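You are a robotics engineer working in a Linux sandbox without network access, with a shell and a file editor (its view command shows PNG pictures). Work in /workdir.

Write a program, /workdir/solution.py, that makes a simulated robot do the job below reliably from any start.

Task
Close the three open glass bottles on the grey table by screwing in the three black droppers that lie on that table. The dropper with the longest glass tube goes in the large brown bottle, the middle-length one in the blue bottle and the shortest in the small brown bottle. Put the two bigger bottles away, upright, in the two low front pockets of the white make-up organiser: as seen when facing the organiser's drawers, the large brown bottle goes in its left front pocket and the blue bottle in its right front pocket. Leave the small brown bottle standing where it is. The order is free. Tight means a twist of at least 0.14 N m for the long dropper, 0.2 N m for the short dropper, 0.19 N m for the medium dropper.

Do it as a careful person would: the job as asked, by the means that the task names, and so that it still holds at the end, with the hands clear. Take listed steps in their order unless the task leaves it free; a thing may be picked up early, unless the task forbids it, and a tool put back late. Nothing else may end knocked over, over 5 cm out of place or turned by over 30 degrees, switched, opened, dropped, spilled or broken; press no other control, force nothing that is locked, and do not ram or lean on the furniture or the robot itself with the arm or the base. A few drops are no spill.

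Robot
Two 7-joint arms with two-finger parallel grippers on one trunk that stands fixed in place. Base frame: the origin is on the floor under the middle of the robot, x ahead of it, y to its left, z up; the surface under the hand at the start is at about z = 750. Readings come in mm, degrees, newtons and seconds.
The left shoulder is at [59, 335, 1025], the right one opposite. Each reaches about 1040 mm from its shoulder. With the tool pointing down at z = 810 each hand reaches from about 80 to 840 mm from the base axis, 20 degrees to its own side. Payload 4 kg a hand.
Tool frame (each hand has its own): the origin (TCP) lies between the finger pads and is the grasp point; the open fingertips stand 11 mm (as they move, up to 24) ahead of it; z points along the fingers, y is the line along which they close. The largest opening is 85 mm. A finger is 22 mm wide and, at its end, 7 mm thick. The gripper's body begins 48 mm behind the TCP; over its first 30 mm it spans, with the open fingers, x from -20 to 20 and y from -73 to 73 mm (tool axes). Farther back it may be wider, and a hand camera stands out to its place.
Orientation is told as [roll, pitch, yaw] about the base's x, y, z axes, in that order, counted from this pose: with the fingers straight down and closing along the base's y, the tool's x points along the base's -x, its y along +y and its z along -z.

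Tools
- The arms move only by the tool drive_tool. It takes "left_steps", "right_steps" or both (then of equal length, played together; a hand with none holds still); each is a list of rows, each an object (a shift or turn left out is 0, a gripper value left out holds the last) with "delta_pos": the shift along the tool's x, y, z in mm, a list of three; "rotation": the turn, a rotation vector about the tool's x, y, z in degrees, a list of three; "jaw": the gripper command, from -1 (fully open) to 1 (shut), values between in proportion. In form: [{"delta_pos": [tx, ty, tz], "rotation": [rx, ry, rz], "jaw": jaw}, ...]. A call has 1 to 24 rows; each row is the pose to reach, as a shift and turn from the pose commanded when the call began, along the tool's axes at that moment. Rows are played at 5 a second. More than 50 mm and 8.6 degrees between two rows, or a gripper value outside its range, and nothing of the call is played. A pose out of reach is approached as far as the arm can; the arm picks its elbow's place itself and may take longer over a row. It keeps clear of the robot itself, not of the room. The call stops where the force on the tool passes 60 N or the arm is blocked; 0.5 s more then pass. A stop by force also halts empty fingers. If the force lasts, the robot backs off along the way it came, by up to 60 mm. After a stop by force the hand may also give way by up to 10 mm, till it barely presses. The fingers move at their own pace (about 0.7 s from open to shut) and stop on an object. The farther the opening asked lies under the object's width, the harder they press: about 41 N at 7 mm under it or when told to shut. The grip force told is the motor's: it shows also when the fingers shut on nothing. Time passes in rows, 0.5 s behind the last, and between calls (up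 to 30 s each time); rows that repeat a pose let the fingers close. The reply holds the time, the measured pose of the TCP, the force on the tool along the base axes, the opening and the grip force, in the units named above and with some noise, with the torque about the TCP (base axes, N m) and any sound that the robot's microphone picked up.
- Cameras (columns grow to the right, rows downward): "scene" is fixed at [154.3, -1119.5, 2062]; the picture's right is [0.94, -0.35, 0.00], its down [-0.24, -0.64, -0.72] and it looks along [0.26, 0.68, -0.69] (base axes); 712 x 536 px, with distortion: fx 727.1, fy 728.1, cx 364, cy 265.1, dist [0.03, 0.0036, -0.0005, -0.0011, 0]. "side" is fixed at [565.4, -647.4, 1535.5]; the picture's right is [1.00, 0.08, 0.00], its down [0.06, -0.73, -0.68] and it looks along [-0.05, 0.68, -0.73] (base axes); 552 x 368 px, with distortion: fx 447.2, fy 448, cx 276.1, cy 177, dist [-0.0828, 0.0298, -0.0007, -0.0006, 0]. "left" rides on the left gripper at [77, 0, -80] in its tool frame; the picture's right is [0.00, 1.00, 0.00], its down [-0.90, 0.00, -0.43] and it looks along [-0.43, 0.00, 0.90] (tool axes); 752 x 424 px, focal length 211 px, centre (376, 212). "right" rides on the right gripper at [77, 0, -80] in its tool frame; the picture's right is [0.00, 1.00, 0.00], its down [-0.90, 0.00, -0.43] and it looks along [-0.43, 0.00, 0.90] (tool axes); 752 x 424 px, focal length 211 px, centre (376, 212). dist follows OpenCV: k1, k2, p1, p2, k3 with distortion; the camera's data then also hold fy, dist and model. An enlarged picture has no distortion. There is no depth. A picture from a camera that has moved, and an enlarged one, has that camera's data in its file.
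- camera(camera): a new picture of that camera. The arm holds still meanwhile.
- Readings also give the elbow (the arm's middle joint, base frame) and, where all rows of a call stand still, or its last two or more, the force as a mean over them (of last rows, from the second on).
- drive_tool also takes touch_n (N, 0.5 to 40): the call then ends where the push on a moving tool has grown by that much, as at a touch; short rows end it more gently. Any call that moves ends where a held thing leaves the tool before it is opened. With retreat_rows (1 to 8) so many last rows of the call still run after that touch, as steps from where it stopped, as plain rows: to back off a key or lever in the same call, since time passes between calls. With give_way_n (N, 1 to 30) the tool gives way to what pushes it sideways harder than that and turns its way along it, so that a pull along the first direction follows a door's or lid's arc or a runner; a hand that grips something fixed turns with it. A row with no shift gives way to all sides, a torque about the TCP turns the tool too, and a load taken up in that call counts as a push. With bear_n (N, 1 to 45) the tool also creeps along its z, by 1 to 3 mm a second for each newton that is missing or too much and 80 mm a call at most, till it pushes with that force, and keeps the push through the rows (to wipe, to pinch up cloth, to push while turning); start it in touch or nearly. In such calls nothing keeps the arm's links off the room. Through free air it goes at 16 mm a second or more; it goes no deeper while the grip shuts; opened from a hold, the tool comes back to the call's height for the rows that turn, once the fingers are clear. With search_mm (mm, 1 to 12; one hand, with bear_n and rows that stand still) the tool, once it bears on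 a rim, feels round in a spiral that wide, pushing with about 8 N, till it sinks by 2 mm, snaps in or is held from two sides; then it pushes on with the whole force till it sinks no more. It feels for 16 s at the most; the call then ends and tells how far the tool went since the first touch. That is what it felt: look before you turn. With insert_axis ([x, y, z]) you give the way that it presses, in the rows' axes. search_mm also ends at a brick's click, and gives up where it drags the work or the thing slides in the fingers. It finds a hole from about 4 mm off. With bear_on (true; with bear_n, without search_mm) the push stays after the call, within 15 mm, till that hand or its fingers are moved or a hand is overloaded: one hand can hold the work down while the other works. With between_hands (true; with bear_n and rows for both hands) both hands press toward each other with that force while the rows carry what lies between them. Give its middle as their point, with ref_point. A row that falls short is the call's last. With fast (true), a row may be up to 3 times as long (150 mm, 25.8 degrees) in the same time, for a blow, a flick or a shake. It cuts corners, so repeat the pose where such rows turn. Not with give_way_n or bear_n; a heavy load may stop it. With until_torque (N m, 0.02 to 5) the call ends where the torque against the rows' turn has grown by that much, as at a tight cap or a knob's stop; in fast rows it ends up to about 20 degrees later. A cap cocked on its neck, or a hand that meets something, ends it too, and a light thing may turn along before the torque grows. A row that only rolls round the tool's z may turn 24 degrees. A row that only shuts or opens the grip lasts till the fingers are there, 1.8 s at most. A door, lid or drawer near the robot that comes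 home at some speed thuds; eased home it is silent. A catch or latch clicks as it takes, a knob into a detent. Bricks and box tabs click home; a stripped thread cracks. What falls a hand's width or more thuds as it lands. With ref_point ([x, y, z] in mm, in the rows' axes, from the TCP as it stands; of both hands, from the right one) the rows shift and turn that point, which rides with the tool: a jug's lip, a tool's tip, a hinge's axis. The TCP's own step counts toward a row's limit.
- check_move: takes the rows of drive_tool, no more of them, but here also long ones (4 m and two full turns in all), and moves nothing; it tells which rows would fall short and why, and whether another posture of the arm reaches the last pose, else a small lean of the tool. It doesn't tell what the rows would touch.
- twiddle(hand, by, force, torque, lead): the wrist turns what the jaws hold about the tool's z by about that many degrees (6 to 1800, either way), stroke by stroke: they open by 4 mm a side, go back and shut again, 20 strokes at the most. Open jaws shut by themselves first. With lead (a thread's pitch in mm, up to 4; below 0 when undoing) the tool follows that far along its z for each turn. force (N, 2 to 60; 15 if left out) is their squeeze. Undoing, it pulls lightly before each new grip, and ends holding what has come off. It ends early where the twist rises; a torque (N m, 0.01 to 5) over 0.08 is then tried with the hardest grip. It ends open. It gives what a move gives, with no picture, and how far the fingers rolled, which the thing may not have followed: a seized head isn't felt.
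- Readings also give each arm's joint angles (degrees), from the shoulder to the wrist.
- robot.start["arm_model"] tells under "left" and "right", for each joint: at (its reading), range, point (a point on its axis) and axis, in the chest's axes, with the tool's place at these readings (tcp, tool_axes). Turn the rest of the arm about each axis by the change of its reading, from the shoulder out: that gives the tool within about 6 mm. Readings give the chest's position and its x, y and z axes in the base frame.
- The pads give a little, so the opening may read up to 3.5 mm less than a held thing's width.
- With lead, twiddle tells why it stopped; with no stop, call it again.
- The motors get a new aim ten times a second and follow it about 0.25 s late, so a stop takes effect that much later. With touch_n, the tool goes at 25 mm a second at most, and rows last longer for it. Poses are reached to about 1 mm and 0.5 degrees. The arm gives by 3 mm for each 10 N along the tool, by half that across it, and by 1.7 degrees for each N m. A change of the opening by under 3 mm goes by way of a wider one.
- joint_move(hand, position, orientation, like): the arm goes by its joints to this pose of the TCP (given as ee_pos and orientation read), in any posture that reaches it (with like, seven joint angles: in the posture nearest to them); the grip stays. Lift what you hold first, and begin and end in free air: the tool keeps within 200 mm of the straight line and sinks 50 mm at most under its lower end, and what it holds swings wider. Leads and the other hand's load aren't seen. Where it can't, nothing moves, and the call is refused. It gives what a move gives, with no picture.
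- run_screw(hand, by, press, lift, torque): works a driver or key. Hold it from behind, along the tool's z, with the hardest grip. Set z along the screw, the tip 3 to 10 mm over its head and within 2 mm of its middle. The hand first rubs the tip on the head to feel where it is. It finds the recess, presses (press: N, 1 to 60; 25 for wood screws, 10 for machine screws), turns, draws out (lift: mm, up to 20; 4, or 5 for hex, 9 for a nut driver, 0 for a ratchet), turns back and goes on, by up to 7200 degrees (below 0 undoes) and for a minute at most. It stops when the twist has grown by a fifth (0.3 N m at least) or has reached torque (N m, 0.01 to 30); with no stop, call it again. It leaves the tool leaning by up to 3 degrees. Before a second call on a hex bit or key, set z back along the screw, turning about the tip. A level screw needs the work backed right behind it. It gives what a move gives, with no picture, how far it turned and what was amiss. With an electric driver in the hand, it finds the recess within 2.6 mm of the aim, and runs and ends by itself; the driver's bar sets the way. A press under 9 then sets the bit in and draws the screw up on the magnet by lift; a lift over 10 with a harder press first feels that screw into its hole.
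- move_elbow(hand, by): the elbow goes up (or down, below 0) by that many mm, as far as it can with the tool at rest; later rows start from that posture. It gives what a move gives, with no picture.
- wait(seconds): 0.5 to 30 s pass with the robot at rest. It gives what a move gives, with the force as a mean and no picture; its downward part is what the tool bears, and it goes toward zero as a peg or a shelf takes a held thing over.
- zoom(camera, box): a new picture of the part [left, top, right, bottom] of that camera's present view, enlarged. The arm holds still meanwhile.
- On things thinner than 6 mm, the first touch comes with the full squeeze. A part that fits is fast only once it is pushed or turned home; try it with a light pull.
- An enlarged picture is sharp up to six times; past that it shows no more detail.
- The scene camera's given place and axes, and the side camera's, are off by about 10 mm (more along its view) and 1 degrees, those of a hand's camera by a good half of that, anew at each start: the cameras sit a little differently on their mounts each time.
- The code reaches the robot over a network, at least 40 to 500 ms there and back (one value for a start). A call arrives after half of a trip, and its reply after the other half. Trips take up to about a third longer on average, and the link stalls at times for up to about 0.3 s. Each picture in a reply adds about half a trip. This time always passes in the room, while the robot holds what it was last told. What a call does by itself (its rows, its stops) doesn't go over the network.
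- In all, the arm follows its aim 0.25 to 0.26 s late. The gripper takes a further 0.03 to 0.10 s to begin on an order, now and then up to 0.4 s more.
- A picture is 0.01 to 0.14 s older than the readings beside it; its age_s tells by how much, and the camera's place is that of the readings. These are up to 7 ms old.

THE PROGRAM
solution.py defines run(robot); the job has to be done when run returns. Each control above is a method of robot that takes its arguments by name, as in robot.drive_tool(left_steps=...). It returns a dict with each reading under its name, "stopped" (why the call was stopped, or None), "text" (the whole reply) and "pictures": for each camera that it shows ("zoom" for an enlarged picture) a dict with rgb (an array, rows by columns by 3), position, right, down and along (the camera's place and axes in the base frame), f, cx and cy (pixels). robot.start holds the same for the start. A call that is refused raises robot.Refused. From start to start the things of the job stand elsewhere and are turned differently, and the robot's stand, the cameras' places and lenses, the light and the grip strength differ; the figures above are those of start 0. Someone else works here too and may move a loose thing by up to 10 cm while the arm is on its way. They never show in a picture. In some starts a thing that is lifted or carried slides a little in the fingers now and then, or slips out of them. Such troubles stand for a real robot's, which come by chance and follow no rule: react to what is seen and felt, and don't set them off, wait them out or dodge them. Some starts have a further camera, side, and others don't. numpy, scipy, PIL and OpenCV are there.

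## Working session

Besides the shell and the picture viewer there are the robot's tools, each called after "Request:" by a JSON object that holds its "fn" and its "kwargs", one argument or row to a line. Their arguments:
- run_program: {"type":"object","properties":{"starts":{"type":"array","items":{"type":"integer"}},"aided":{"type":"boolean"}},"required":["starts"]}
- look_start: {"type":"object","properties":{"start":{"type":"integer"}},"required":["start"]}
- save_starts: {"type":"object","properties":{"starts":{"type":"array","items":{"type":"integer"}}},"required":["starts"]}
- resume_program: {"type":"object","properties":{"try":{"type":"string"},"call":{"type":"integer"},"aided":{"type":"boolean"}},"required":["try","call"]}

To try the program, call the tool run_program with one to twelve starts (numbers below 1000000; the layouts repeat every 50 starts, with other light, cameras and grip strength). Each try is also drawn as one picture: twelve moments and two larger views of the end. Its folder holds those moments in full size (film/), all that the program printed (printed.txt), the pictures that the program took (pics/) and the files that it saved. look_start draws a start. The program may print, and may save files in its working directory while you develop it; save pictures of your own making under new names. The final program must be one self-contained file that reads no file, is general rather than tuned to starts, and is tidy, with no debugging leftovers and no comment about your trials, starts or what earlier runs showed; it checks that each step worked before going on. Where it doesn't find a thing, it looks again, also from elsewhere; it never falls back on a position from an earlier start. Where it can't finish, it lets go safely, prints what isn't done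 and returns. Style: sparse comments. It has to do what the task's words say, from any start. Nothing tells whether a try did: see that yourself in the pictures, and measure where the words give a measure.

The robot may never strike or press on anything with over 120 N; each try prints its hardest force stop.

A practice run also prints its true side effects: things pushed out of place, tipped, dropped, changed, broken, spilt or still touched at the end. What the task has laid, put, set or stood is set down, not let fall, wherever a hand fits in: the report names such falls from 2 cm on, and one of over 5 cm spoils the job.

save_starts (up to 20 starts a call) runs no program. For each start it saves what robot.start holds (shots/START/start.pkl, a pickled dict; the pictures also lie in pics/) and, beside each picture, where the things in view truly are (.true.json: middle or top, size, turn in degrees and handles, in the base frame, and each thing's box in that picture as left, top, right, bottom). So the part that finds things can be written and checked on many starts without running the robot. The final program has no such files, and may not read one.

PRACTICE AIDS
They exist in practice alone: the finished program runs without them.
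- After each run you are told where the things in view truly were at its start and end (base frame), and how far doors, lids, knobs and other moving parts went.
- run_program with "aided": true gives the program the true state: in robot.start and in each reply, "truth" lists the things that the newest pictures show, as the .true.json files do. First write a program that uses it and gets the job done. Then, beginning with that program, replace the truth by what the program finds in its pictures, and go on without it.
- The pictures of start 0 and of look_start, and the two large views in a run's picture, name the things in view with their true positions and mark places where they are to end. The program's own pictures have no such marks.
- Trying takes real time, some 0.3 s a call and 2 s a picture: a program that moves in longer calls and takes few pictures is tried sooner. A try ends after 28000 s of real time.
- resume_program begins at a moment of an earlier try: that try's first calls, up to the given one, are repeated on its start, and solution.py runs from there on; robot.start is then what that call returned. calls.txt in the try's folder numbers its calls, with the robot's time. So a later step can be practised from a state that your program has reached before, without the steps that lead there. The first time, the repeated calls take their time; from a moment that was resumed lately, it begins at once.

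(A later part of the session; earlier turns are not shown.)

```bash
cd /workdir; cat src/a_geom.py src/b_world.py
```

```text
"""Close three dropper bottles and put the two bigger ones away in the organiser."""
import itertools

import cv2
import numpy as np
from scipy import ndimage
from scipy.optimize import least_squares
from scipy.spatial.transform import Rotation

HANDS = ("left", "right")
OTHER = {"left": "right", "right": "left"}
SIDE = {"left": 1.0, "right": -1.0}
UP = np.array([0.0, 0.0, 1.0])
TOOL_DOWN = np.diag([-1.0, 1.0, -1.0])


class Trouble(Exception):
    """A step did not work; the message says what was seen or felt."""


class NoWay(Trouble):
    """A move could not be planned."""


# ---------------------------------------------------------------- geometry

def norm(v):
    return float(np.linalg.norm(v))


def unit(v):
    return np.asarray(v, float) / norm(v)


def wrap(angle):
    return (angle + 180.0) % 360.0 - 180.0


def heading(angle):
    return np.array([np.cos(np.radians(angle)), np.sin(np.radians(angle)), 0.0])


def bearing(v):
    return float(np.degrees(np.arctan2(v[1], v[0])))


def turn(vector):
    """Rotation matrix of a rotation vector in degrees."""
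    return cv2.Rodrigues(np.radians(np.asarray(vector, float)))[0]


def turn_of(matrix):
    return Rotation.from_matrix(matrix).as_rotvec(degrees=True)


def pose(position=(0, 0, 0), axes=np.eye(3)):
    T = np.eye(4)
    T[:3, :3] = axes
    T[:3, 3] = position
    return T


def inverse(T):
    return pose(-T[:3, :3].T @ T[:3, 3], T[:3, :3].T)


def carry(T, points):
    return np.asarray(points, float) @ T[:3, :3].T + T[:3, 3]


def shifted(T, shift):
    return pose(T[:3, 3] + shift, T[:3, :3])


def swung(T, centre, vector):
    R = turn(vector)
    return pose(centre + R @ (T[:3, 3] - centre), R @ T[:3, :3])


def frame_along(origin, axis):
    """A frame whose z is the axis."""
    z = unit(axis)
    x = unit(np.cross(np.eye(3)[np.argmin(np.abs(z))], z))
    return pose(origin, np.column_stack([x, np.cross(z, x), z]))


def slant(direction, lean, camera_up=False):
    """Tool axes: fingers lean from straight down toward a direction and close level."""
    R = turn([0, 0, direction]) @ turn([0, -lean, 0]) @ TOOL_DOWN
    return R @ turn([0, 0, 180]) if camera_up else R


def tool_at(point, axes, local):
    """The tool pose that puts a point given in tool axes on a point of the room."""
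    return pose(np.asarray(point, float) - axes @ np.asarray(local, float), axes)


def between(A, B, step=40.0, angle=7.0):
    shift, spin = B[:3, 3] - A[:3, 3], turn_of(B[:3, :3] @ A[:3, :3].T)
    n = int(max(norm(shift) / step, norm(spin) / angle)) + 1
    return [pose(A[:3, 3] + shift * k / n, turn(spin * k / n) @ A[:3, :3]) for k in range(1, n + 1)]


# ---------------------------------------------------------------- the robot's own shape

def finger_reach(opening):
    """How far the fingertips stand ahead of the TCP."""
    return np.sqrt(57.15 ** 2 - (opening / 2 - 5.2) ** 2) - 32.3


def hand_balls(opening):
    """The hand as balls (x, y, z, radius) in tool axes; the first 16 are the fingertips."""
    tip, half = finger_reach(opening), opening / 2
    balls = [(x, s * (half + 6), tip - back, 6.5) for s in (-1, 1) for x in (-5, 5) for back in (6, 15, 24, 33)]
    near = np.array([half + 22, tip - 50])
    far = np.array([53 + 0.13 * opening, -64 - 0.24 * opening])
    for s in (-1, 1):
        for x in (-8, 8):
            balls.append((x, s * (half + 9), tip - 45, 9))
            balls += [(x, s * y, z, 11) for y, z in np.linspace(near, far, 4)]
            balls.append((x, s * 42, -82, 11))
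    balls += [(0, y, z, 18) for y in (-22, 0, 22) for z in (-68, -92)]
    balls += [(26 * np.cos(a), 26 * np.sin(a), -114, 13) for a in np.arange(8) * np.pi / 4]
    balls += [(0, 0, z, 39) for z in (-140, -165, -190, -215)]
    balls += [(-45, y, z, 13) for y in (-5, 5) for z in (-95, -112)]
    balls += [(82, 0, -98, 19), (50, 0, -118, 7), (63, 0, -111, 7)]
    balls += [(x, y, -154, 15) for x in (45, 66) for y in (-36, -12, 12, 36)]
    return np.array(balls, float)


def moved_balls(T, balls):
    return np.column_stack([carry(T, balls[:, :3]), balls[:, 3]])


def ball_gap(a, b):
    if not len(a) or not len(b):
        return np.inf
    square = (a[:, :3] ** 2).sum(1)[:, None] + (b[:, :3] ** 2).sum(1) - 2 * a[:, :3] @ b[:, :3].T
    return float((np.sqrt(np.maximum(square, 0)) - a[:, 3:] - b[:, 3]).min())


class Arm:
    """Kinematics of one arm, from the model that the robot gives."""

    def __init__(self, start, hand):
        model = start["arm_model"][hand]
        chest = pose(start["chest position"], np.array(start["chest axes"]).T)
        self.hand = hand
        self.zero = np.array(model["at"], float)
        self.low, self.high = np.array(model["range"], float).T
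        self.points = carry(chest, model["point"])
        self.axes = np.array([unit(chest[:3, :3] @ a) for a in model["axis"]])
        self.tool = chest @ pose(model["tcp"], Rotation.from_matrix(np.array(model["tool_axes"]).T).as_matrix())
        self.skew = np.array([np.cross(np.eye(3), a) for a in self.axes])
        self.skew2 = self.skew @ self.skew

    def chain(self, q):
        a = np.radians(q - self.zero)[:, None, None]
        steps = np.eye(3) + np.sin(a) * self.skew + (1 - np.cos(a)) * self.skew2
        R, t = np.eye(3), np.zeros(3)
        points, axes = np.empty((7, 3)), np.empty((7, 3))
        for k in range(7):
            points[k], axes[k] = R @ self.points[k] + t, R @ self.axes[k]
            R = R @ steps[k]
            t = points[k] - R @ self.points[k]
        return pose(R @ self.tool[:3, 3] + t, R @ self.tool[:3, :3]), points, axes

    def solve(self, goal, q, rounds=30):
        """The joint angles nearest to q that reach the goal, or None."""
        q = np.array(q, float)
        for _ in range(rounds):
            T, points, axes = self.chain(q)
            spin = cv2.Rodrigues(goal[:3, :3] @ T[:3, :3].T)[0].ravel()
            error = np.concatenate([(goal[:3, 3] - T[:3, 3]) / 300, spin])
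            if norm(error) < 2e-3:
                return q
            r = (T[:3, 3] - points) / 300
            J = np.vstack([(axes[:, [1, 2, 0]] * r[:, [2, 0, 1]] - axes[:, [2, 0, 1]] * r[:, [1, 2, 0]]).T, axes.T])
            step = np.degrees(J.T @ np.linalg.solve(J @ J.T + 1e-3 * np.eye(6), error))
            q += step * min(1.0, 30 / np.abs(step).max())
        return None

    def slack(self, q):
        """Degrees to the nearest joint limit."""
        return float(np.minimum(q - self.low, self.high - q).min())

    def balls(self, q):
        T, points, _ = self.chain(q)
        upper = np.linspace(points[1], points[3], 8)[2:]
        lower = np.linspace(points[3], points[5], 7)[1:]
        wrist = carry(T, [(0, 0, -245), (0, 0, -280)])
        return np.column_stack([np.vstack([upper, lower, wrist]), [54] * 6 + [50] * 6 + [42, 48]])


# ---------------------------------------------------------------- the things of the job

SKIRT = 12.7  # how far a tight collar reaches down over the neck
SEATED = 9.4  # the same before its thread takes
PITCH = 2.7


class Thing:
    """Something loose; place is its frame in the room, or None while it is held or not found."""
    place = None

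    def balls(self):
        return moved_balls(self.place, self.shape())


class Dropper(Thing):
    """A dropper; its frame has z along the glass tube from the middle of the collar's rim."""

    def __init__(self, name, tube):
        self.name, self.tube = name, tube

    def shape(self):
        balls = [(0, 0, -9, 12), (0, 0, -25, 7), (0, 0, -36, 7)]
        return np.array(balls + [(0, 0, z, 4) for z in np.linspace(4, self.tube - 3, 10)], float)


class Bottle(Thing):
    """A glass bottle; its frame has z up its axis from the middle of its foot."""

    def __init__(self, name, colour, radius, shoulder, height, dropper, tight, pocket):
        self.name, self.colour, self.dropper, self.tight, self.pocket = name, colour, dropper, tight, pocket
        self.radius, self.shoulder, self.height = radius, shoulder, height
        self.capped = self.closed = self.stowed = False

    def shape(self):
        r = self.radius
        balls = [(0, 0, z, r + 1) for z in np.linspace(r, self.shoulder, 8)] + [(0, 0, self.height - 9, 11.5)]
        balls += [(0.7 * r * x, 0.7 * r * y, 0.4 * r, 0.4 * r) for x, y in ((1, 0), (-1, 0), (0, 1), (0, -1))]
        if self.capped:
            balls += [(0, 0, self.height + z, r) for z, r in ((0, 11.5), (13, 7), (23, 7))]
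        return np.array(balls, float)

    def head(self, place):
        """The frame of its dropper when that is screwed in."""
        return place @ pose((self.height - SKIRT) * UP, turn((180, 0, 0)))

    def done(self):
        return self.closed and (self.stowed or not self.pocket)


def the_bottles():
    return [Bottle("large brown bottle", "brown", 21.0, 82.0, 111.0, Dropper("long dropper", 89.6), 0.14, 1),
            Bottle("blue bottle", "blue", 16.2, 52.0, 79.0, Dropper("medium dropper", 57.6), 0.19, -1),
            Bottle("small brown bottle", "brown", 12.3, 36.0, 58.0, Dropper("short dropper", 36.6), 0.20, 0)]


# Boxes (low and high corner) in the organiser's frame: x into it, y to its left, z up,
# from the middle of the foot of its front.
ORGANISER_BOXES = np.array(
    [((0, -81, 0), (185, 81, 124)), ((-24, -14, 22), (0, 16, 122)), ((25, -60, 0), (80, 60, 178)),
     ((85, -85, 0), (185, 85, 260)), ((0, -192, 0), (9, 192, 76)), ((83, -192, 0), (185, 192, 112)),
     ((0, -192, 0), (185, 192, 5)), ((185, -2000, 0), (400, 2000, 2000)),
     ((-60, -2000, 0), (185, -340, 220)), ((-60, 340, 0), (185, 2000, 220))]
    + [((x, y, 0), (x + 28, y + 7, top)) for y in (-192, 185) for x, top in ((0, 92), (28, 106), (56, 118))], float)
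POCKET = np.array([45.0, 137.0, 7.0])
# What is kept clear of until the table has been seen, in the base's axes from the table's height.
UNSEEN_BOXES = np.array([((0, -2000, 0), (2000, 2000, 140)), ((720, -2000, 0), (2000, 2000, 270))], float)


class Room:
    """What is known of the table and of what stands on it."""

    def __init__(self, table):
        self.table = table
        self.organiser = None
        self.things = []

    def gap(self, balls, apart=(), table=True):
        """The least distance from the balls to the room, leaving out the things named apart."""
        gap = (balls[:, 2] - balls[:, 3]).min() - self.table if table else np.inf
        frame, boxes = self.organiser, ORGANISER_BOXES
        if frame is None:
            frame, boxes = pose(self.table * UP), UNSEEN_BOXES
        p = carry(inverse(frame), balls[:, :3])[:, None]
        out = np.maximum(np.maximum(boxes[:, 0] - p, p - boxes[:, 1]), 0)
        gap = min(gap, (np.sqrt((out ** 2).sum(2)) - balls[:, 3:]).min())
        others = [t.balls() for t in self.things if t.place is not None and t not in apart]
        return min(gap, ball_gap(balls, np.vstack(others))) if others else gap


# ---------------------------------------------------------------- moving

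REST = np.array([340.0, 440.0, 1030.0])


class Mover:
    """Plans and makes the moves of both arms."""

    def __init__(self, robot):
        self.robot = robot
        self.state = robot.start
        self.arms = {h: Arm(robot.start, h) for h in HANDS}
        self.room = Room(750.0)
        self.aim = {h: self.tool(h) for h in HANDS}
        self.held = {h: None for h in HANDS}
        self.grip = {h: None for h in HANDS}
        self.random = np.random.default_rng(0)

    def call(self, name, **arguments):
        reply = getattr(self.robot, name)(**arguments)
        self.state = {**self.state, **reply}
        return reply

    def tool(self, hand):
        angles = Rotation.from_euler("xyz", self.state[hand + "_orientation"], degrees=True)
        return pose(self.state[hand + "_ee_pos"], angles.as_matrix() @ TOOL_DOWN)

    def joints(self, hand):
        return np.array(self.state[hand + "_joint angles"], float)

    def opening(self, hand):
        return float(np.clip(self.state[hand + "_width"], 0, 85))

    def take(self, hand, thing):
        """From now on the thing rides with the hand; grip is its frame in the tool."""
        self.held[hand], self.grip[hand], thing.place = thing, inverse(self.tool(hand)) @ thing.place, None

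    def body(self, hand, q=None, opening=None):
        """The arm, its hand and what that holds, as balls."""
        q = self.joints(hand) if q is None else q
        own = hand_balls(self.opening(hand) if opening is None else opening)
        if self.held[hand] is not None:
            own = np.vstack([own, moved_balls(self.grip[hand], self.held[hand].shape())])
        return np.vstack([moved_balls(self.arms[hand].chain(q)[0], own), self.arms[hand].balls(q)])

    def postures(self, hand, goal):
        """Joint angles that reach the goal, with the elbow up and out, the easiest first."""
        arm, s = self.arms[hand], SIDE[hand]
        wrist = carry(goal, (0, 0, -310)) - arm.points[1]
        if norm(wrist) > 728:
            return []
        found = []
        for twist, roll, bend in itertools.product((-45, -5, -85), (30, -120), (70, -70)):
            seed = np.array([-s * bearing(wrist) + twist * 0.7, 35, twist, 90, roll, bend, 0.0])
            axes = arm.chain(seed)[0][:3, :3].T @ goal[:3, :3]
            seed[6] = s * bearing([axes[0, 0] + axes[1, 1], axes[1, 0] - axes[0, 1]])
            q = arm.solve(goal, seed)
            if q is not None and arm.slack(wrap(q)) > 5 and all(np.abs(wrap(q - f)).max() > 12 for f in found):
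                found.append(wrap(q))
        return sorted(found, key=lambda q: self.strain(hand, q))

    def strain(self, hand, q):
        arm = self.arms[hand]
        return (abs(q[2] + 40) / 40 + 3 * max(0.0, 1 - arm.slack(q) / 35) + 2 * max(0.0, 1 - abs(q[5]) / 25)
                + (0.5 if q[5] < 0 else 0.0) + max(0.0, q[1] - 70) / 20)

    def follow(self, hand, q, path):
        """The postures along a path of the tool, or None where the arm can't follow it."""
        arm, postures = self.arms[hand], []
        for T in path:
            nearest = arm.solve(T, q, rounds=8)
            if nearest is None or arm.slack(nearest) < 6 or nearest[3] < 14 or np.abs(nearest - q).max() > 35:
                return None
            q = nearest
            postures.append(q)
        return postures

    def plan(self, hand, path, other=None):
        """The best posture from which the arm follows the path, clear of the room and of the balls other."""
        best = None
        for q in self.postures(hand, path[0])[:4]:
            postures = self.follow(hand, q, path)
            if postures is None:
                continue
            links = np.vstack([self.arms[hand].balls(p) for p in postures[::2] + postures[-1:]])
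            if self.room.gap(links) < 15 or (other is not None and ball_gap(links, other) < 25):
                continue
            strain = max(self.strain(hand, p) for p in postures)
            if best is None or strain < best[0]:
                best = (strain, postures)
        return best

    def route(self, hand, goal, apart=()):
        """Joint-space corners of a free way to a posture."""
        arm, start = self.arms[hand], self.joints(hand)
        other = self.body(OTHER[hand])

        def room_for(q):
            balls = self.body(hand, q)
            own = balls[:-14]
            return min(self.room.gap(balls, apart), ball_gap(balls, other) - 10,
                       (own[:, 0] - own[:, 3]).min() - 190, ball_gap(own, balls[-14:-9]) - 10)

        ends = [(arm.chain(q)[0][:3, 3], q, min(room_for(q) - 3, 30)) for q in (start, goal)]

        def free(a, b):
            count = int(np.abs(b - a).max() / 3) + 2
            for k in self.random.permutation(count):
                q = a + (b - a) * k / (count - 1)
                need = min([30] + [gap + 0.3 * np.abs(q - end).max() for _, end, gap in ends])
                if room_for(q) < need:
                    return False
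            return True

        if free(start, goal):
            return [goal]

        def raised(q, rise):
            T = arm.chain(q)[0]
            postures = self.follow(hand, q, between(T, shifted(T, (-0.4 * rise, SIDE[hand] * 0.3 * rise, rise))))
            return q if postures is None else postures[-1]

        for rise in (60, 140, 220):
            a, b = raised(start, rise), raised(goal, rise)
            for corners in ([b], [a], [a, b]):
                way = [start] + corners + [goal]
                if all(free(*leg) for leg in zip(way, way[1:])):
                    return way[1:]
        a, b = raised(start, 80), raised(goal, 80)
        a, b = a if free(start, a) else start, b if free(b, goal) else goal
        for attempt in range(300):
            via = a + (b - a) * self.random.uniform(0.2, 0.8) + self.random.normal(0, 10 + attempt / 8, 7)
            if arm.slack(via) > 8 and free(a, via) and free(via, b):
                return [q for q in (a, via, b) if q is not start and q is not goal] + [goal]
        raise NoWay(f"no free way for the {hand} arm")

    def travel(self, hand, goal, apart=()):
        """Go by the joints to a posture."""
        arm = self.arms[hand]
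        for corner in self.route(hand, goal, apart):
            begin = self.joints(hand)
            for count in range(1, 8):
                legs = [begin + (corner - begin) * k / count for k in range(count + 1)]
                if all(self.nearly_straight(arm, a, b) for a, b in zip(legs, legs[1:])):
                    break
            for q in legs[1:]:
                self.stretch(hand, q)

    def stretch(self, hand, q):
        """One straight move in joint space; while the robot refuses it, it is shortened by rows."""
        arm = self.arms[hand]
        goal = arm.chain(q)[0]
        angles = Rotation.from_matrix(goal[:3, :3] @ TOOL_DOWN).as_euler("xyz", degrees=True)
        for share in (0.35, 0.5, 1.0):
            try:
                self.call("joint_move", hand=hand, position=goal[:3, 3].tolist(), orientation=angles.tolist(),
                          like=q.tolist())
                self.aim[hand] = self.tool(hand) if self.state["stopped"] else goal
                break
            except self.robot.Refused as refusal:
                log('refused', hand, self.joints(hand), q, str(refusal))
                begin = self.joints(hand)
                part = begin + (q - begin) * share
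                corners = [arm.chain(p)[0] for p in np.linspace(begin, part, 8)[1:]]
                path = [T for a, b in zip([self.aim[hand]] + corners, corners) for T in between(a, b, 25)]
                postures = self.follow(hand, begin, path)
                if postures is None or np.abs(postures[-1] - part).max() > 30:
                    raise NoWay(f"the {hand} arm refused a move: {refusal}")
                if self.drive(hand, path):
                    break
        if self.state["stopped"]:
            raise Trouble(f"the {hand} arm was stopped: {self.state['stopped']}")

    def reach(self, hand, goal):
        """Go to a pose in free air; False where there is no room or no way."""
        other = self.body(OTHER[hand])
        plan = self.plan(hand, [goal], other)
        if plan is None:
            return False
        balls = self.body(hand, plan[1][0])
        if min(self.room.gap(balls), ball_gap(balls, other)) < 20:
            return False
        try:
            self.travel(hand, plan[1][0])
        except NoWay:
            return False
        return True

    def resting(self, hand):
        return norm(self.tool(hand)[:3, 3] - REST * (1, SIDE[hand], 1)) < 15

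    def rest(self, hand):
        """Take a hand out of the way, to its own side."""
        return self.resting(hand) or self.reach(hand, pose(REST * (1, SIDE[hand], 1), slant(SIDE[hand] * 50, 0)))

    @staticmethod
    def nearly_straight(arm, a, b):
        way = np.array([arm.chain(q)[0][:3, 3] for q in np.linspace(a, b, 9)])
        off = np.linalg.norm(way - np.linspace(way[0], way[-1], 9), axis=1).max()
        return off < 120 and way[:, 2].min() > min(way[0, 2], way[-1, 2]) - 30

    def drive(self, hand, poses, openings=None, **options):
        """Play one row for each pose; gives why it stopped, if it did."""
        for first in range(0, len(poses), 24):
            rows = []
            for k, T in enumerate(poses[first:first + 24], first):
                step = inverse(self.aim[hand]) @ T
                rows.append({"delta_pos": step[:3, 3].tolist(), "rotation": turn_of(step[:3, :3]).tolist()})
                if openings is not None:
                    width = openings[k] if isinstance(openings, list) else openings
                    rows[-1]["jaw"] = float(np.clip(1 - width / 42.5, -1, 1))
            self.call("drive_tool", **{hand + "_steps": rows}, **options)
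            self.aim[hand] = T
            if self.state["stopped"] or "bear_n" in options or "give_way_n" in options:
                self.aim[hand] = self.tool(hand)
            if self.state["stopped"]:
                break
        return self.state["stopped"]

    def glide(self, hand, goal, step=40.0, angle=7.0, **options):
        return self.drive(hand, between(self.aim[hand], goal, step, angle), **options)

    def jaws(self, hand, opening):
        self.drive(hand, [self.aim[hand]], opening)
        return self.opening(hand)

    def settle(self, hand, goal, within=0.6):
        """Take out what the arm is off from a pose close by."""
        for _ in range(5):
            now = self.tool(hand)
            off, spin = goal[:3, 3] - now[:3, 3], turn_of(goal[:3, :3] @ now[:3, :3].T)
            if norm(off * (1, 1, 0.6)) < within and norm(spin) < within:
                break
            self.glide(hand, pose(self.aim[hand][:3, 3] + 0.7 * off, turn(0.7 * spin) @ self.aim[hand][:3, :3]))
```

```bash
cd /workdir; cat src/c_vision.py src/d_find.py
```

```text
# ---------------------------------------------------------------- pictures and outlines

def solid(profile):
    """Points on a convex body of revolution round z, from (z, radius) pairs."""
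    a = np.arange(40) * np.pi / 20
    return np.vstack([np.column_stack([r * np.cos(a), r * np.sin(a), np.full(40, float(z))]) for z, r in profile])


def box_corners(low, high):
    return np.array(list(itertools.product(*zip(low, high))), float)


HEAD = [solid([(0, 10.05), (-0.6, 10.45), (-16.1, 10.25), (-17.2, 9.45)]),
        solid([(-17.2, 7.55), (-18.5, 7.45), (-19.4, 6.45)]),
        solid([(-19.4, 4.95), (-24.9, 5.1)]),
        solid([(-24.9, 5.1), (-29.9, 5.8), (-33.8, 5.95), (-36.8, 5.55), (-38.5, 4.35), (-39.4, 1.95)])]
CAMERA = pose((77, 0, -80), np.array([(0, 1, 0), (-0.903, 0, -0.43), (-0.43, 0, 0.903)]).T)
COLLAR_RADIUS = 11.0


class View:
    """A picture with its camera; mount is the camera's correction, shared by all views of that camera."""

    def __init__(self, picture, mount, hand, tool, opening, others):
        self.rgb = np.asarray(picture["rgb"], np.float32)
        self.grey = self.rgb.mean(2)
        axes = np.column_stack([picture[k] for k in ("right", "down", "along")])
        self.given = pose(carry(tool, CAMERA[:3, 3]), Rotation.from_matrix(axes).as_matrix())
        self.f, self.centre = float(picture["f"]), np.array([picture["cx"], picture["cy"]], float) - 0.5
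        self.mount, self.hand, self.tool, self.opening, self.others = mount, hand, tool, opening, others
        self.maps = {}

    def camera(self, mount=None):
        mount = self.mount if mount is None else mount
        return self.given @ pose(mount[:3], turn(mount[3:6]))

    def project(self, points, mount=None):
        p = carry(inverse(self.camera(mount)), points)
        return self.centre + self.f * p[..., :2] / np.maximum(p[..., 2:], 1.0)

    def rays(self, pixels):
        xy = (np.asarray(pixels, float) - self.centre) / self.f
        return np.concatenate([xy, np.ones_like(xy[..., :1])], -1) @ self.camera()[:3, :3].T

    def on_level(self, pixels, z):
        eye, rays = self.camera()[:3, 3], self.rays(pixels)
        return eye + rays * (z - eye[2]) / np.minimum(rays[..., 2:], -1e-3)

    def scale(self, point):
        """Pixels to a millimetre at a point."""
        return self.f / max(carry(inverse(self.camera()), point)[2], 1.0)

    def inside(self, pixels, border=2):
        size = np.array(self.grey.shape[::-1])
        return ((pixels >= border) & (pixels <= size - 1 - border)).all(-1)

    def paint(self, parts, grow=0):
        mask = np.zeros(self.grey.shape, np.uint8)
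        for part in parts:
            if carry(inverse(self.camera()), part)[:, 2].min() > 5:
                hull = cv2.convexHull(np.round(np.clip(self.project(part), -3e4, 3e4) * 8).astype(np.int32))
                cv2.fillConvexPoly(mask, hull, 1, shift=3)
        return cv2.dilate(mask, np.ones((2 * grow + 1,) * 2, np.uint8)) if grow else mask

    def paint_balls(self, balls):
        ring = solid([(0, 1)])[::3] @ self.camera()[:3, :3].T
        return self.paint([ball[:3] + ball[3] * ring for ball in balls])

    def map(self, kind):
        if kind not in self.maps:
            self.maps[kind] = getattr(self, "_" + kind)()
        return self.maps[kind]

    def _robot(self):
        """Where the robot itself may stand in the picture."""
        tip, half = finger_reach(self.opening), self.opening / 2
        parts = [box_corners((-20, -42, -75), (20, 42, -47))]
        for s in (-1, 1):
            parts += [box_corners((-12, s * (half - 1), tip - 40), (12, s * (half + 15), tip + 1)),
                      np.vstack([box_corners((-19, s * (half - 1), tip - 55), (19, s * (half + 33), tip - 40)),
                                 box_corners((-19, s * 8, -78), (19, s * 76, -68))])]
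        return self.paint([carry(self.tool, p) for p in parts], grow=int(self.f / 40)) | self.paint_balls(self.others)

    def _dark(self):
        """0 on the table, 1 on what is black."""
        size = int(np.clip(self.f / 3, 30, 400))
        small = cv2.resize(self.grey, None, fx=16 / size, fy=16 / size, interpolation=cv2.INTER_AREA)
        ground = cv2.morphologyEx(small, cv2.MORPH_CLOSE, np.ones((13, 13), np.uint8))
        ground = cv2.resize(cv2.blur(ground, (3, 3)), self.grey.shape[::-1])
        share = self.grey / np.maximum(ground, 20)
        return np.clip(-np.log(share + 0.12) / 1.5, 0, 1)

    def _light(self):
        return np.log(self.grey + 12)

    def tint(self, weights):
        tint = np.log(self.rgb + 12) @ np.array(weights, np.float32)
        return np.clip((tint - np.median(tint) - 0.06) / 0.5, 0, 1)

    def _brown(self):
        return self.tint((1, 0, -1))

    def _blue(self):
        return self.tint((-0.5, -0.5, 1))


def on_table(point):
    return 200 < point[0] < 1100 and abs(point[1]) < 650


def sample(image, pixels):
    pixels = np.asarray(pixels, np.float32)
    return ndimage.map_coordinates(image, [pixels[..., 1], pixels[..., 0]], order=1, mode="nearest")


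def outline(view, place, parts, spacing):
    """Points of a thing (in its own frame) that lie on its outline, with their pixels and outward normals."""
    hulls = []
    for part in parts:
        uv = view.project(carry(place, part))
        order = cv2.convexHull(uv.astype(np.float32), returnPoints=False).ravel()
        edge = np.roll(uv[order], -1, 0) - uv[order]
        length = np.linalg.norm(edge, axis=1) + 1e-9
        hulls.append((uv[order], part[order], edge, length, edge[:, ::-1] * (1, -1) / length[:, None]))
    found = []
    for k, (uv, points, edge, length, normal) in enumerate(hulls):
        ends = np.cumsum(length)
        along = np.arange(spacing / 2, ends[-1], spacing)
        i = np.searchsorted(ends, along)
        part = 1 - ((ends[i] - along) / length[i])[:, None]
        at = uv[i] + part * edge[i]
        keep = np.ones(len(i), bool)
        for j, (corners, _, _, _, sides) in enumerate(hulls):
            if j != k:
                keep &= (((at + spacing / 2 * normal[i])[:, None] - corners) * sides).sum(2).max(1) > spacing / 4
        found.append((points[i] + part * (np.roll(points, -1, 0)[i] - points[i]), at, normal[i], keep))
    points, at, normal, keep = (np.concatenate(column) for column in zip(*found))
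    return points[keep], at[keep], normal[keep]


def find_edges(view, image, at, normal, reach, least, hidden=None):
    """Along each normal, the nearest strong fall of the image: its offset, and whether there is one."""
    steps = np.arange(-reach - 1, reach + 1.01, 0.5)
    line = sample(image, at[:, None] + steps[:, None] * normal[:, None])
    fall = -ndimage.gaussian_filter1d(line, 1.6, axis=1, order=1, mode="nearest") * 2
    k = 1 + (fall * (1 - 0.4 * (steps / (reach + 1)) ** 2))[:, 1:-1].argmax(1)
    a, b, c = (fall[np.arange(len(k)), k + d] for d in (-1, 0, 1))
    offset = steps[k] + 0.25 * np.clip((a - c) / np.minimum(a - 2 * b + c, -1e-9), -2, 2)
    seen = view.inside(at, 3) & (sample(view.map("robot"), at) == 0)
    if hidden is not None:
        seen &= sample(hidden, at) == 0
    return offset, seen & (b > least) & (b >= a) & (b >= c), seen


class Trace:
    """The edges found along the outline of a thing in one view."""

    def __init__(self, view, place, parts, kind, reach, hidden=None, least=0.06):
        scale = view.scale(place[:3, 3])
        points, at, normal = outline(view, place, parts, max(1.5, scale))
        offset, good, seen = find_edges(view, view.map(kind), at, normal, max(1.5, reach * scale), least, hidden)
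        self.view, self.points, self.normal = view, points[good], normal[good]
        self.edges = (at + offset[:, None] * normal)[good]
        self.scale, self.spread = scale, 0.25 + 0.06 * scale
        self.seen = seen.mean() if len(seen) else 0.0
        self.match = (good & (np.abs(offset) < 0.7 + 0.3 * scale)).sum() / max(seen.sum(), 1)

    def misfit(self, place, mount=None, swell=0.0):
        apart = self.view.project(carry(place, self.points), mount) - self.edges
        return ((apart * self.normal).sum(1) + swell) / self.spread


def robust_fit(misfit, x, prior, softness=1.0):
    """Least squares that gives little weight to stray edges; prior holds the rows that always count."""
    x = np.array(x, float)
    for _ in range(4):
        r, p = misfit(x), prior(x)
        weight = np.concatenate([1 / np.sqrt(1 + (r / softness) ** 2), np.ones(len(p))])
        both = np.concatenate([r, p])
        J = np.column_stack([(np.concatenate([misfit(x + d), prior(x + d)]) - both) / 1e-2 for d in np.eye(len(x)) * 1e-2])
        x -= np.linalg.lstsq(J * weight[:, None], both * weight, rcond=None)[0]
    return x


# ---------------------------------------------------------------- droppers

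def lying(x):
    """The frame of something lying at x, y, z, pointing in a direction and dipping by an angle."""
    axis = heading(x[3]) * np.cos(np.radians(x[4])) - UP * np.sin(np.radians(x[4]))
    side = heading(x[3] + 90)
    return pose(x[:3], np.column_stack([np.cross(side, axis), side, axis]))


def lying_values(place):
    axis = place[:3, 2]
    return np.array([*place[:3, 3], bearing(axis), -np.degrees(np.arcsin(axis[2]))])


def resting(x, table, doubt=0.05):
    """How far a dropper's values are from lying on the table."""
    return np.array([(x[2] - table - COLLAR_RADIUS) / doubt, (x[4] - 1.0) / 1.0])


def fit_head(views, place, table, doubt=0.05, reaches=(4, 3, 2, 1, 1)):
    """Fit a lying dropper's black head to the views; gives its frame and the share of its outline that matches."""
    x = lying_values(place)
    for reach in reaches:
        traces = [Trace(v, lying(x), HEAD, "dark", reach) for v in views]
        start = x.copy()
        x = robust_fit(lambda y: np.concatenate([t.misfit(lying(y)) for t in traces]), x,
                       lambda y: np.concatenate([resting(y, table, doubt), (y - start) / 20]), reach)
    traces = [Trace(v, lying(x), HEAD, "dark", 1) for v in views]
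    return lying(x), min(t.match * min(1.0, t.seen / 0.75) for t in traces)


def dark_patches(view, table):
    """Patches of about a dropper head's size, as (where they would lie on the table, mask)."""
    mask = cv2.morphologyEx((view.map("dark") > 0.6).astype(np.uint8), cv2.MORPH_CLOSE, np.ones((3, 3), np.uint8))
    thin = max(3, int(view.f / 100))
    mask = cv2.morphologyEx(mask, cv2.MORPH_OPEN, np.ones((thin, thin), np.uint8))
    count, labels, stats, middles = cv2.connectedComponentsWithStats(mask)
    for k in range(1, count):
        middle = view.on_level(middles[k], table + COLLAR_RADIUS)
        scale = view.scale(middle)
        if on_table(middle) and scale > 0.35 and 200 < stats[k, 4] / scale ** 2 < 1600 and max(stats[k, 2:4]) < 90 * scale:
            if view.map("robot")[labels == k].mean() < 0.6:
                yield middle, labels == k


def find_heads(view, table, doubt=0.05):
    """The frames of the dropper heads that lie on the table in an enlarged view."""
    heads = []
    for middle, patch in dark_patches(view, table):
        best = (0.5, None)
        for direction in range(0, 360, 15):
            place = lying([*(middle + 15.5 * heading(direction)), direction, 0])
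            model = view.paint([carry(place, p) for p in HEAD]) > 0
            best = max(best, ((model & patch).sum() / (model | patch).sum(), place), key=lambda b: b[0])
        if best[1] is not None:
            place, match = fit_head([view], best[1], table, doubt)
            if match > 0.55:
                heads.append(place)
    return heads


def calibrate(views, sightings, table):
    """Fit the mounts of the hand cameras and the table's height to the heads seen from many sides.

    sightings holds, for each head, its frame in each view that shows it. Gives the table's height,
    the frames of the heads and, for each view, the share of the outline that matches.
    """
    mounts = {v.hand: v.mount for v in views}
    hands = list(mounts)
    first = 6 * len(hands) + 2
    x = np.concatenate([mounts[h] for h in hands] + [[table, 0.0]]
                       + [lying_values(next(iter(s.values()))) for s in sightings])
    pairs = [(k, v) for k, s in enumerate(sightings) for v in s]

    def head(y, k):
        return y[first + 5 * k:first + 5 * k + 5]

    def misfit(y):
        places = [lying(head(y, k)) for k in range(len(sightings))]
        return np.concatenate([t.misfit(places[k], y[6 * hands.index(v.hand):][:6], y[first - 1])
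                               for (k, v), t in zip(pairs, traces)])

    def prior(y):
        rows = [y[6 * i:6 * i + 6] / (5, 5, 9, 0.55, 0.55, 0.55) for i in range(len(hands))]
        rows += [[(y[first - 2] - table) / 3, y[first - 1] / 0.2]]
        return np.concatenate(rows + [resting(head(y, k), y[first - 2]) for k in range(len(sightings))])

    traces = [Trace(v, sightings[k][v], HEAD, "dark", 1) for k, v in pairs]
    for softness in (100, 10, 3, 1, 1):
        x = robust_fit(misfit, x, prior, softness)
        for i, h in enumerate(hands):
            mounts[h][:] = x[6 * i:6 * i + 6]
        if softness < 10:
            traces = [Trace(v, lying(head(x, k)), HEAD, "dark", 1.5) for k, v in pairs]
    return x[first - 2], [lying(head(x, k)) for k in range(len(sightings))], {t.view: t.match for t in traces}


def tube_marks(view, place, along, reach, backdrop=None):
    """How much the view looks like a glass tube at each distance along a dropper and each offset across it.

    A tube shows as fine lines at both its walls and none just outside. Also gives the offsets, and their direction.
    """
    light = view.map("light") - (0 if backdrop is None else backdrop.map("light"))
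    axis = carry(place, along[:, None] * UP)
    side = unit(np.cross(place[:3, 2], axis.mean(0) - view.camera()[:3, 3]))
    offsets = np.arange(-8 * (reach + 6), 8 * (reach + 6) + 1) / 8
    pixels = view.project(axis[:, None] + offsets[:, None] * side)
    strip = ndimage.uniform_filter1d(sample(light, pixels), 7, axis=0)
    lines = np.minimum(np.abs(strip - ndimage.gaussian_filter1d(strip, 4, axis=1)), 0.05) * view.inside(pixels)
    across = np.arange(-48, 49) / 8

    def band(low, high):
        kernel = (across >= low) & (across <= high)
        return ndimage.correlate1d(lines, kernel / kernel.sum(), axis=1)[:, 48:-48]

    walls = np.minimum(band(-3.1, -2.1), band(2.1, 3.1))
    return (walls + band(-3.1, 3.1)) / 2 - (band(-5.5, -3.9) + band(3.9, 5.5)) / 2, offsets[48:-48], side


def straight_lines(marks, firsts, slopes):
    """The marks along straight lines, as (first offset, slope, distance); all counted in samples."""
    rows = np.arange(len(marks))
    columns = np.round(firsts[:, None, None] + slopes[:, None] * rows).astype(int)
    return marks[rows, np.clip(columns, 0, marks.shape[1] - 1)]


def tube_end(shown, along):
    """Where the tube's marks end; they surely show along its first stretch."""
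    return along[np.cumsum(shown - 0.35 * np.median(shown[:40])).argmax()]


def tube_length(views, place):
    """The length of a lying dropper's tube."""
    along, shown = np.arange(5, 112, 0.5), 0.0
    for view in views:
        marks, offsets, _ = tube_marks(view, place, along, 12)
        tried = straight_lines(marks, np.flatnonzero(np.abs(offsets) <= 0.75), np.arange(-0.4, 0.401, 0.01))
        tried = tried.reshape(-1, len(along))
        shown = shown + tried[np.cumsum(tried - 0.001, axis=1)[:, 50:].max(1).argmax()]
    return tube_end(shown, along)


def fit_tube(views, tools, backdrop, grip, tube):
    """Where a dropper that hangs in another hand's view lies in its tool, from its glass tube.

    Gives that frame, how strongly the tube shows, and how much farther than expected its tip is.
    """
    start, x = grip, np.zeros(4)

    def frame(y):
        return start @ pose((y[0], y[1], 0), turn((y[2], y[3], 0)))

    for reach in (16, 3, 2):
        planes, strengths, ends = [], [], []
        for view, tool in zip(views, tools):
            place = tool @ frame(x)
            along = np.arange(6, tube + 14, 0.5)
            along = along[view.inside(view.project(carry(place, along[:, None] * UP)), 4)]
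            sure = int((along < tube - 9).sum())
            if sure < 30:
                return grip, 0.0, 0.0
            marks, offsets, side = tube_marks(view, place, along, reach, backdrop)
            firsts, slopes = np.arange(len(offsets)), np.arange(-reach, reach + 0.1, 0.125) * 8 / max(sure, 80)
            scores = ndimage.gaussian_filter(straight_lines(marks[:sure], firsts, slopes).mean(2), 1.5)
            i, j = np.unravel_index(scores.argmax(), scores.shape)
            a, b = (carry(place, along[k] * UP) + (offsets[i] + slopes[j] * k / 8) * side for k in (0, sure))
            eye = view.camera()[:3, 3]
            planes.append((tool, eye, unit(np.cross(a - eye, b - eye)), along[[0, sure]]))
            strengths.append(scores.max())
            ends.append(tube_end(straight_lines(marks, firsts[[i]], slopes[[j]])[0, 0], along))

        def misfit(y):
            apart = [(carry(tool @ frame(y), at[:, None] * UP) - eye) @ normal / 0.15 for tool, eye, normal, at in planes]
            return np.concatenate(apart + [y / (2.0, 2.0, 6.0, 6.0), [carry(frame(y), (0, 0, -6))[1] / 0.3]])

        x = least_squares(misfit, x).x
    return frame(x), min(strengths), float(np.mean(ends)) - tube


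# ---------------------------------------------------------------- bottles and organiser

def glass(bottle):
    """The convex parts of a bottle's outline."""
    r, top, base = bottle.radius - 0.5, bottle.height, bottle.height - 19
    dome = [(bottle.shoulder + u * (base - bottle.shoulder), 9 + (r - 9) * np.sqrt(1 - u * u)) for u in (0, 0.4, 0.7, 0.9, 1)]
    return [solid([(0, r - 2), (2.5, r)] + dome), solid([(base - 1, 9.7), (top - 15, 9.7)]),
            solid([(top - 15, 7.7), (top - 0.8, 7.7), (top - 0.3, 7.2)]), solid([(top - 9, 8.4), (top - 3.5, 8.4)])]


def level_grid(reach, step):
    line = np.arange(-reach, reach + step / 2, step)
    return np.array([(x, y, 0.0) for x in line for y in line])


def contrast(view, place, parts, kind, shifts, hidden=None):
    """For each shift of a thing, how much stronger the map is just inside its outline than just outside."""
    scale = view.scale(place[:3, 3])
    points, _, normal = outline(view, place, parts, 3 * scale)
    out = normal @ view.camera()[:3, :2].T * max(2.2, 1.5 / scale)
    points = carry(place, points) + np.asarray(shifts, float)[:, None]
    inner, outer = view.project(points - out), view.project(points + out)
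    covered = view.map("robot") if hidden is None else view.map("robot") | hidden
    seen = view.inside(inner) & view.inside(outer) & (sample(covered, inner) == 0)
    step = sample(view.map(kind), inner) - sample(view.map(kind), outer)
    return (step * seen).sum(1) / np.maximum(seen.sum(1), 0.6 * seen.shape[1] + 1)


def blobs(view, kind, level, least, most):
    """Where the coloured patches of a fitting area (mm2) would be at this height."""
    count, _, stats, middles = cv2.connectedComponentsWithStats((view.map(kind) > 0.4).astype(np.uint8))
    for k in range(1, count):
        middle = view.on_level(middles[k], level)
        scale = view.scale(middle)
        if on_table(middle) and scale > 0.25 and least < stats[k, 4] / scale ** 2 < most:
            yield middle, max(stats[k, 2:4]) / scale


def find_bottles(view, bottle, table, hidden=None):
    """Places where the bottle may stand in this view, as (contrast, frame), the likeliest first."""
    found = []
    for middle, size in blobs(view, bottle.colour, table + 0.6 * bottle.height, 120, 9000):
        place = pose((middle[0], middle[1], table))
        for reach, step in ((min(20 + size / 2, 90), 3.0), (3, 1.0)):
            shifts = level_grid(reach, step)
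            scores = contrast(view, place, glass(bottle), bottle.colour, shifts, hidden)
            place = shifted(place, shifts[scores.argmax()])
        found.append((scores.max(), place))
    return sorted((f for f in found if f[0] > 0.2), key=lambda f: -f[0])


def fit_bottle(views, bottle, place, hidden=None, reaches=(4, 2, 1, 1)):
    """Fit a standing bottle to the views; gives its frame and the contrast of its outline."""
    parts = glass(bottle)
    for reach in reaches:
        traces = [Trace(v, place, parts, bottle.colour, reach, hidden, 0.04) for v in views]
        x = robust_fit(lambda y: np.concatenate([t.misfit(shifted(place, (*y[:2], 0)), swell=y[2] * t.scale) for t in traces]),
                       np.zeros(3), lambda y: y / (10, 10, 0.05), reach)
        place = shifted(place, (*x[:2], 0))
    return place, min(contrast(v, place, parts, bottle.colour, [(0, 0, 0)], hidden)[0] for v in views)


def fit_cap(view, bottle, place):
    """Fit a closed bottle by its dropper's head; gives its frame and the contrast of the head's outline."""
    shifts = level_grid(14, 2.0)
    place = shifted(place, shifts[contrast(view, bottle.head(place), HEAD, "dark", shifts).argmax()])
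    for reach in (3, 1.5, 1):
        trace = Trace(view, bottle.head(place), HEAD, "dark", reach)
        x = robust_fit(lambda y: trace.misfit(bottle.head(shifted(place, (*y, 0)))), np.zeros(2), lambda y: y / 5, reach)
        place = shifted(place, (*x, 0))
    return place, contrast(view, bottle.head(place), HEAD, "dark", [(0, 0, 0)])[0]


KNOBS = [solid([(z - 7, 4), (z - 3, 7.5), (z + 3, 7.5), (z + 7, 4)]) + (x, 1.7, 0) for z in (34.5, 91.5) for x in (-13, -5)]
WIRES = np.array([((22.5, -50, 123), (22.5, 50, 123)), ((22.5, 50, 123), (157, 50, 123)), ((22.5, -50, 123), (157, -50, 123)),
                  ((0, -73, 60.3), (0, 73, 60.3)), ((0, 75.5, 5), (0, 75.5, 118)), ((0, -75, 5), (0, -75, 118)),
                  ((86, 88, 96), (86, 183, 96)), ((86, -88, 96), (86, -183, 96))], float)


def find_knobs(view, table):
    """Where the organiser's two brass knobs fit best, as (contrast, the organiser's frame facing the robot)."""
    best = (0.0, None)
    for middle, _ in blobs(view, "brown", table + 91.5, 60, 900):
        place, shifts = pose((middle[0] + 9, middle[1] - 1.7, table)), level_grid(10, 1.0)
        scores = np.sqrt(np.prod([np.maximum(contrast(view, place, KNOBS[k:k + 2], "brown", shifts), 0.05) for k in (0, 2)], 0))
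        best = max(best, (scores.max(), shifted(place, shifts[scores.argmax()])), key=lambda b: b[0])
    return best


def fit_organiser(view, place):
    """Fit the organiser's edges, starting from its knobs; gives its frame and the share of the edges that shows."""
    light = cv2.GaussianBlur(view.map("light"), (0, 0), 1.0)
    slope = np.hypot(cv2.Sobel(light, cv2.CV_32F, 1, 0), cv2.Sobel(light, cv2.CV_32F, 0, 1)) / 8
    edges = cv2.GaussianBlur(np.clip(slope / 0.05, 0, 1), (0, 0), 1.2) * (view.map("robot") == 0)
    points = np.concatenate([np.linspace(a, b, 16) for a, b in WIRES])
    for angles, shifts in ((np.arange(-40, 40.1, 1.0), level_grid(6, 1.5)), (np.arange(-1, 1.1, 0.25), level_grid(1.5, 0.5))):
        options = [swung(place, carry(place, (-9, 1.7, 0)), a * UP) for a in angles]
        pixels = view.project(np.array([carry(T, points) for T in options])[:, None] + shifts[:, None])
        scores = (sample(edges, pixels) * view.inside(pixels)).mean(2)
        k, j = np.unravel_index(scores.argmax(), scores.shape)
        place = shifted(options[k], shifts[j])
    return place, scores.max()
```

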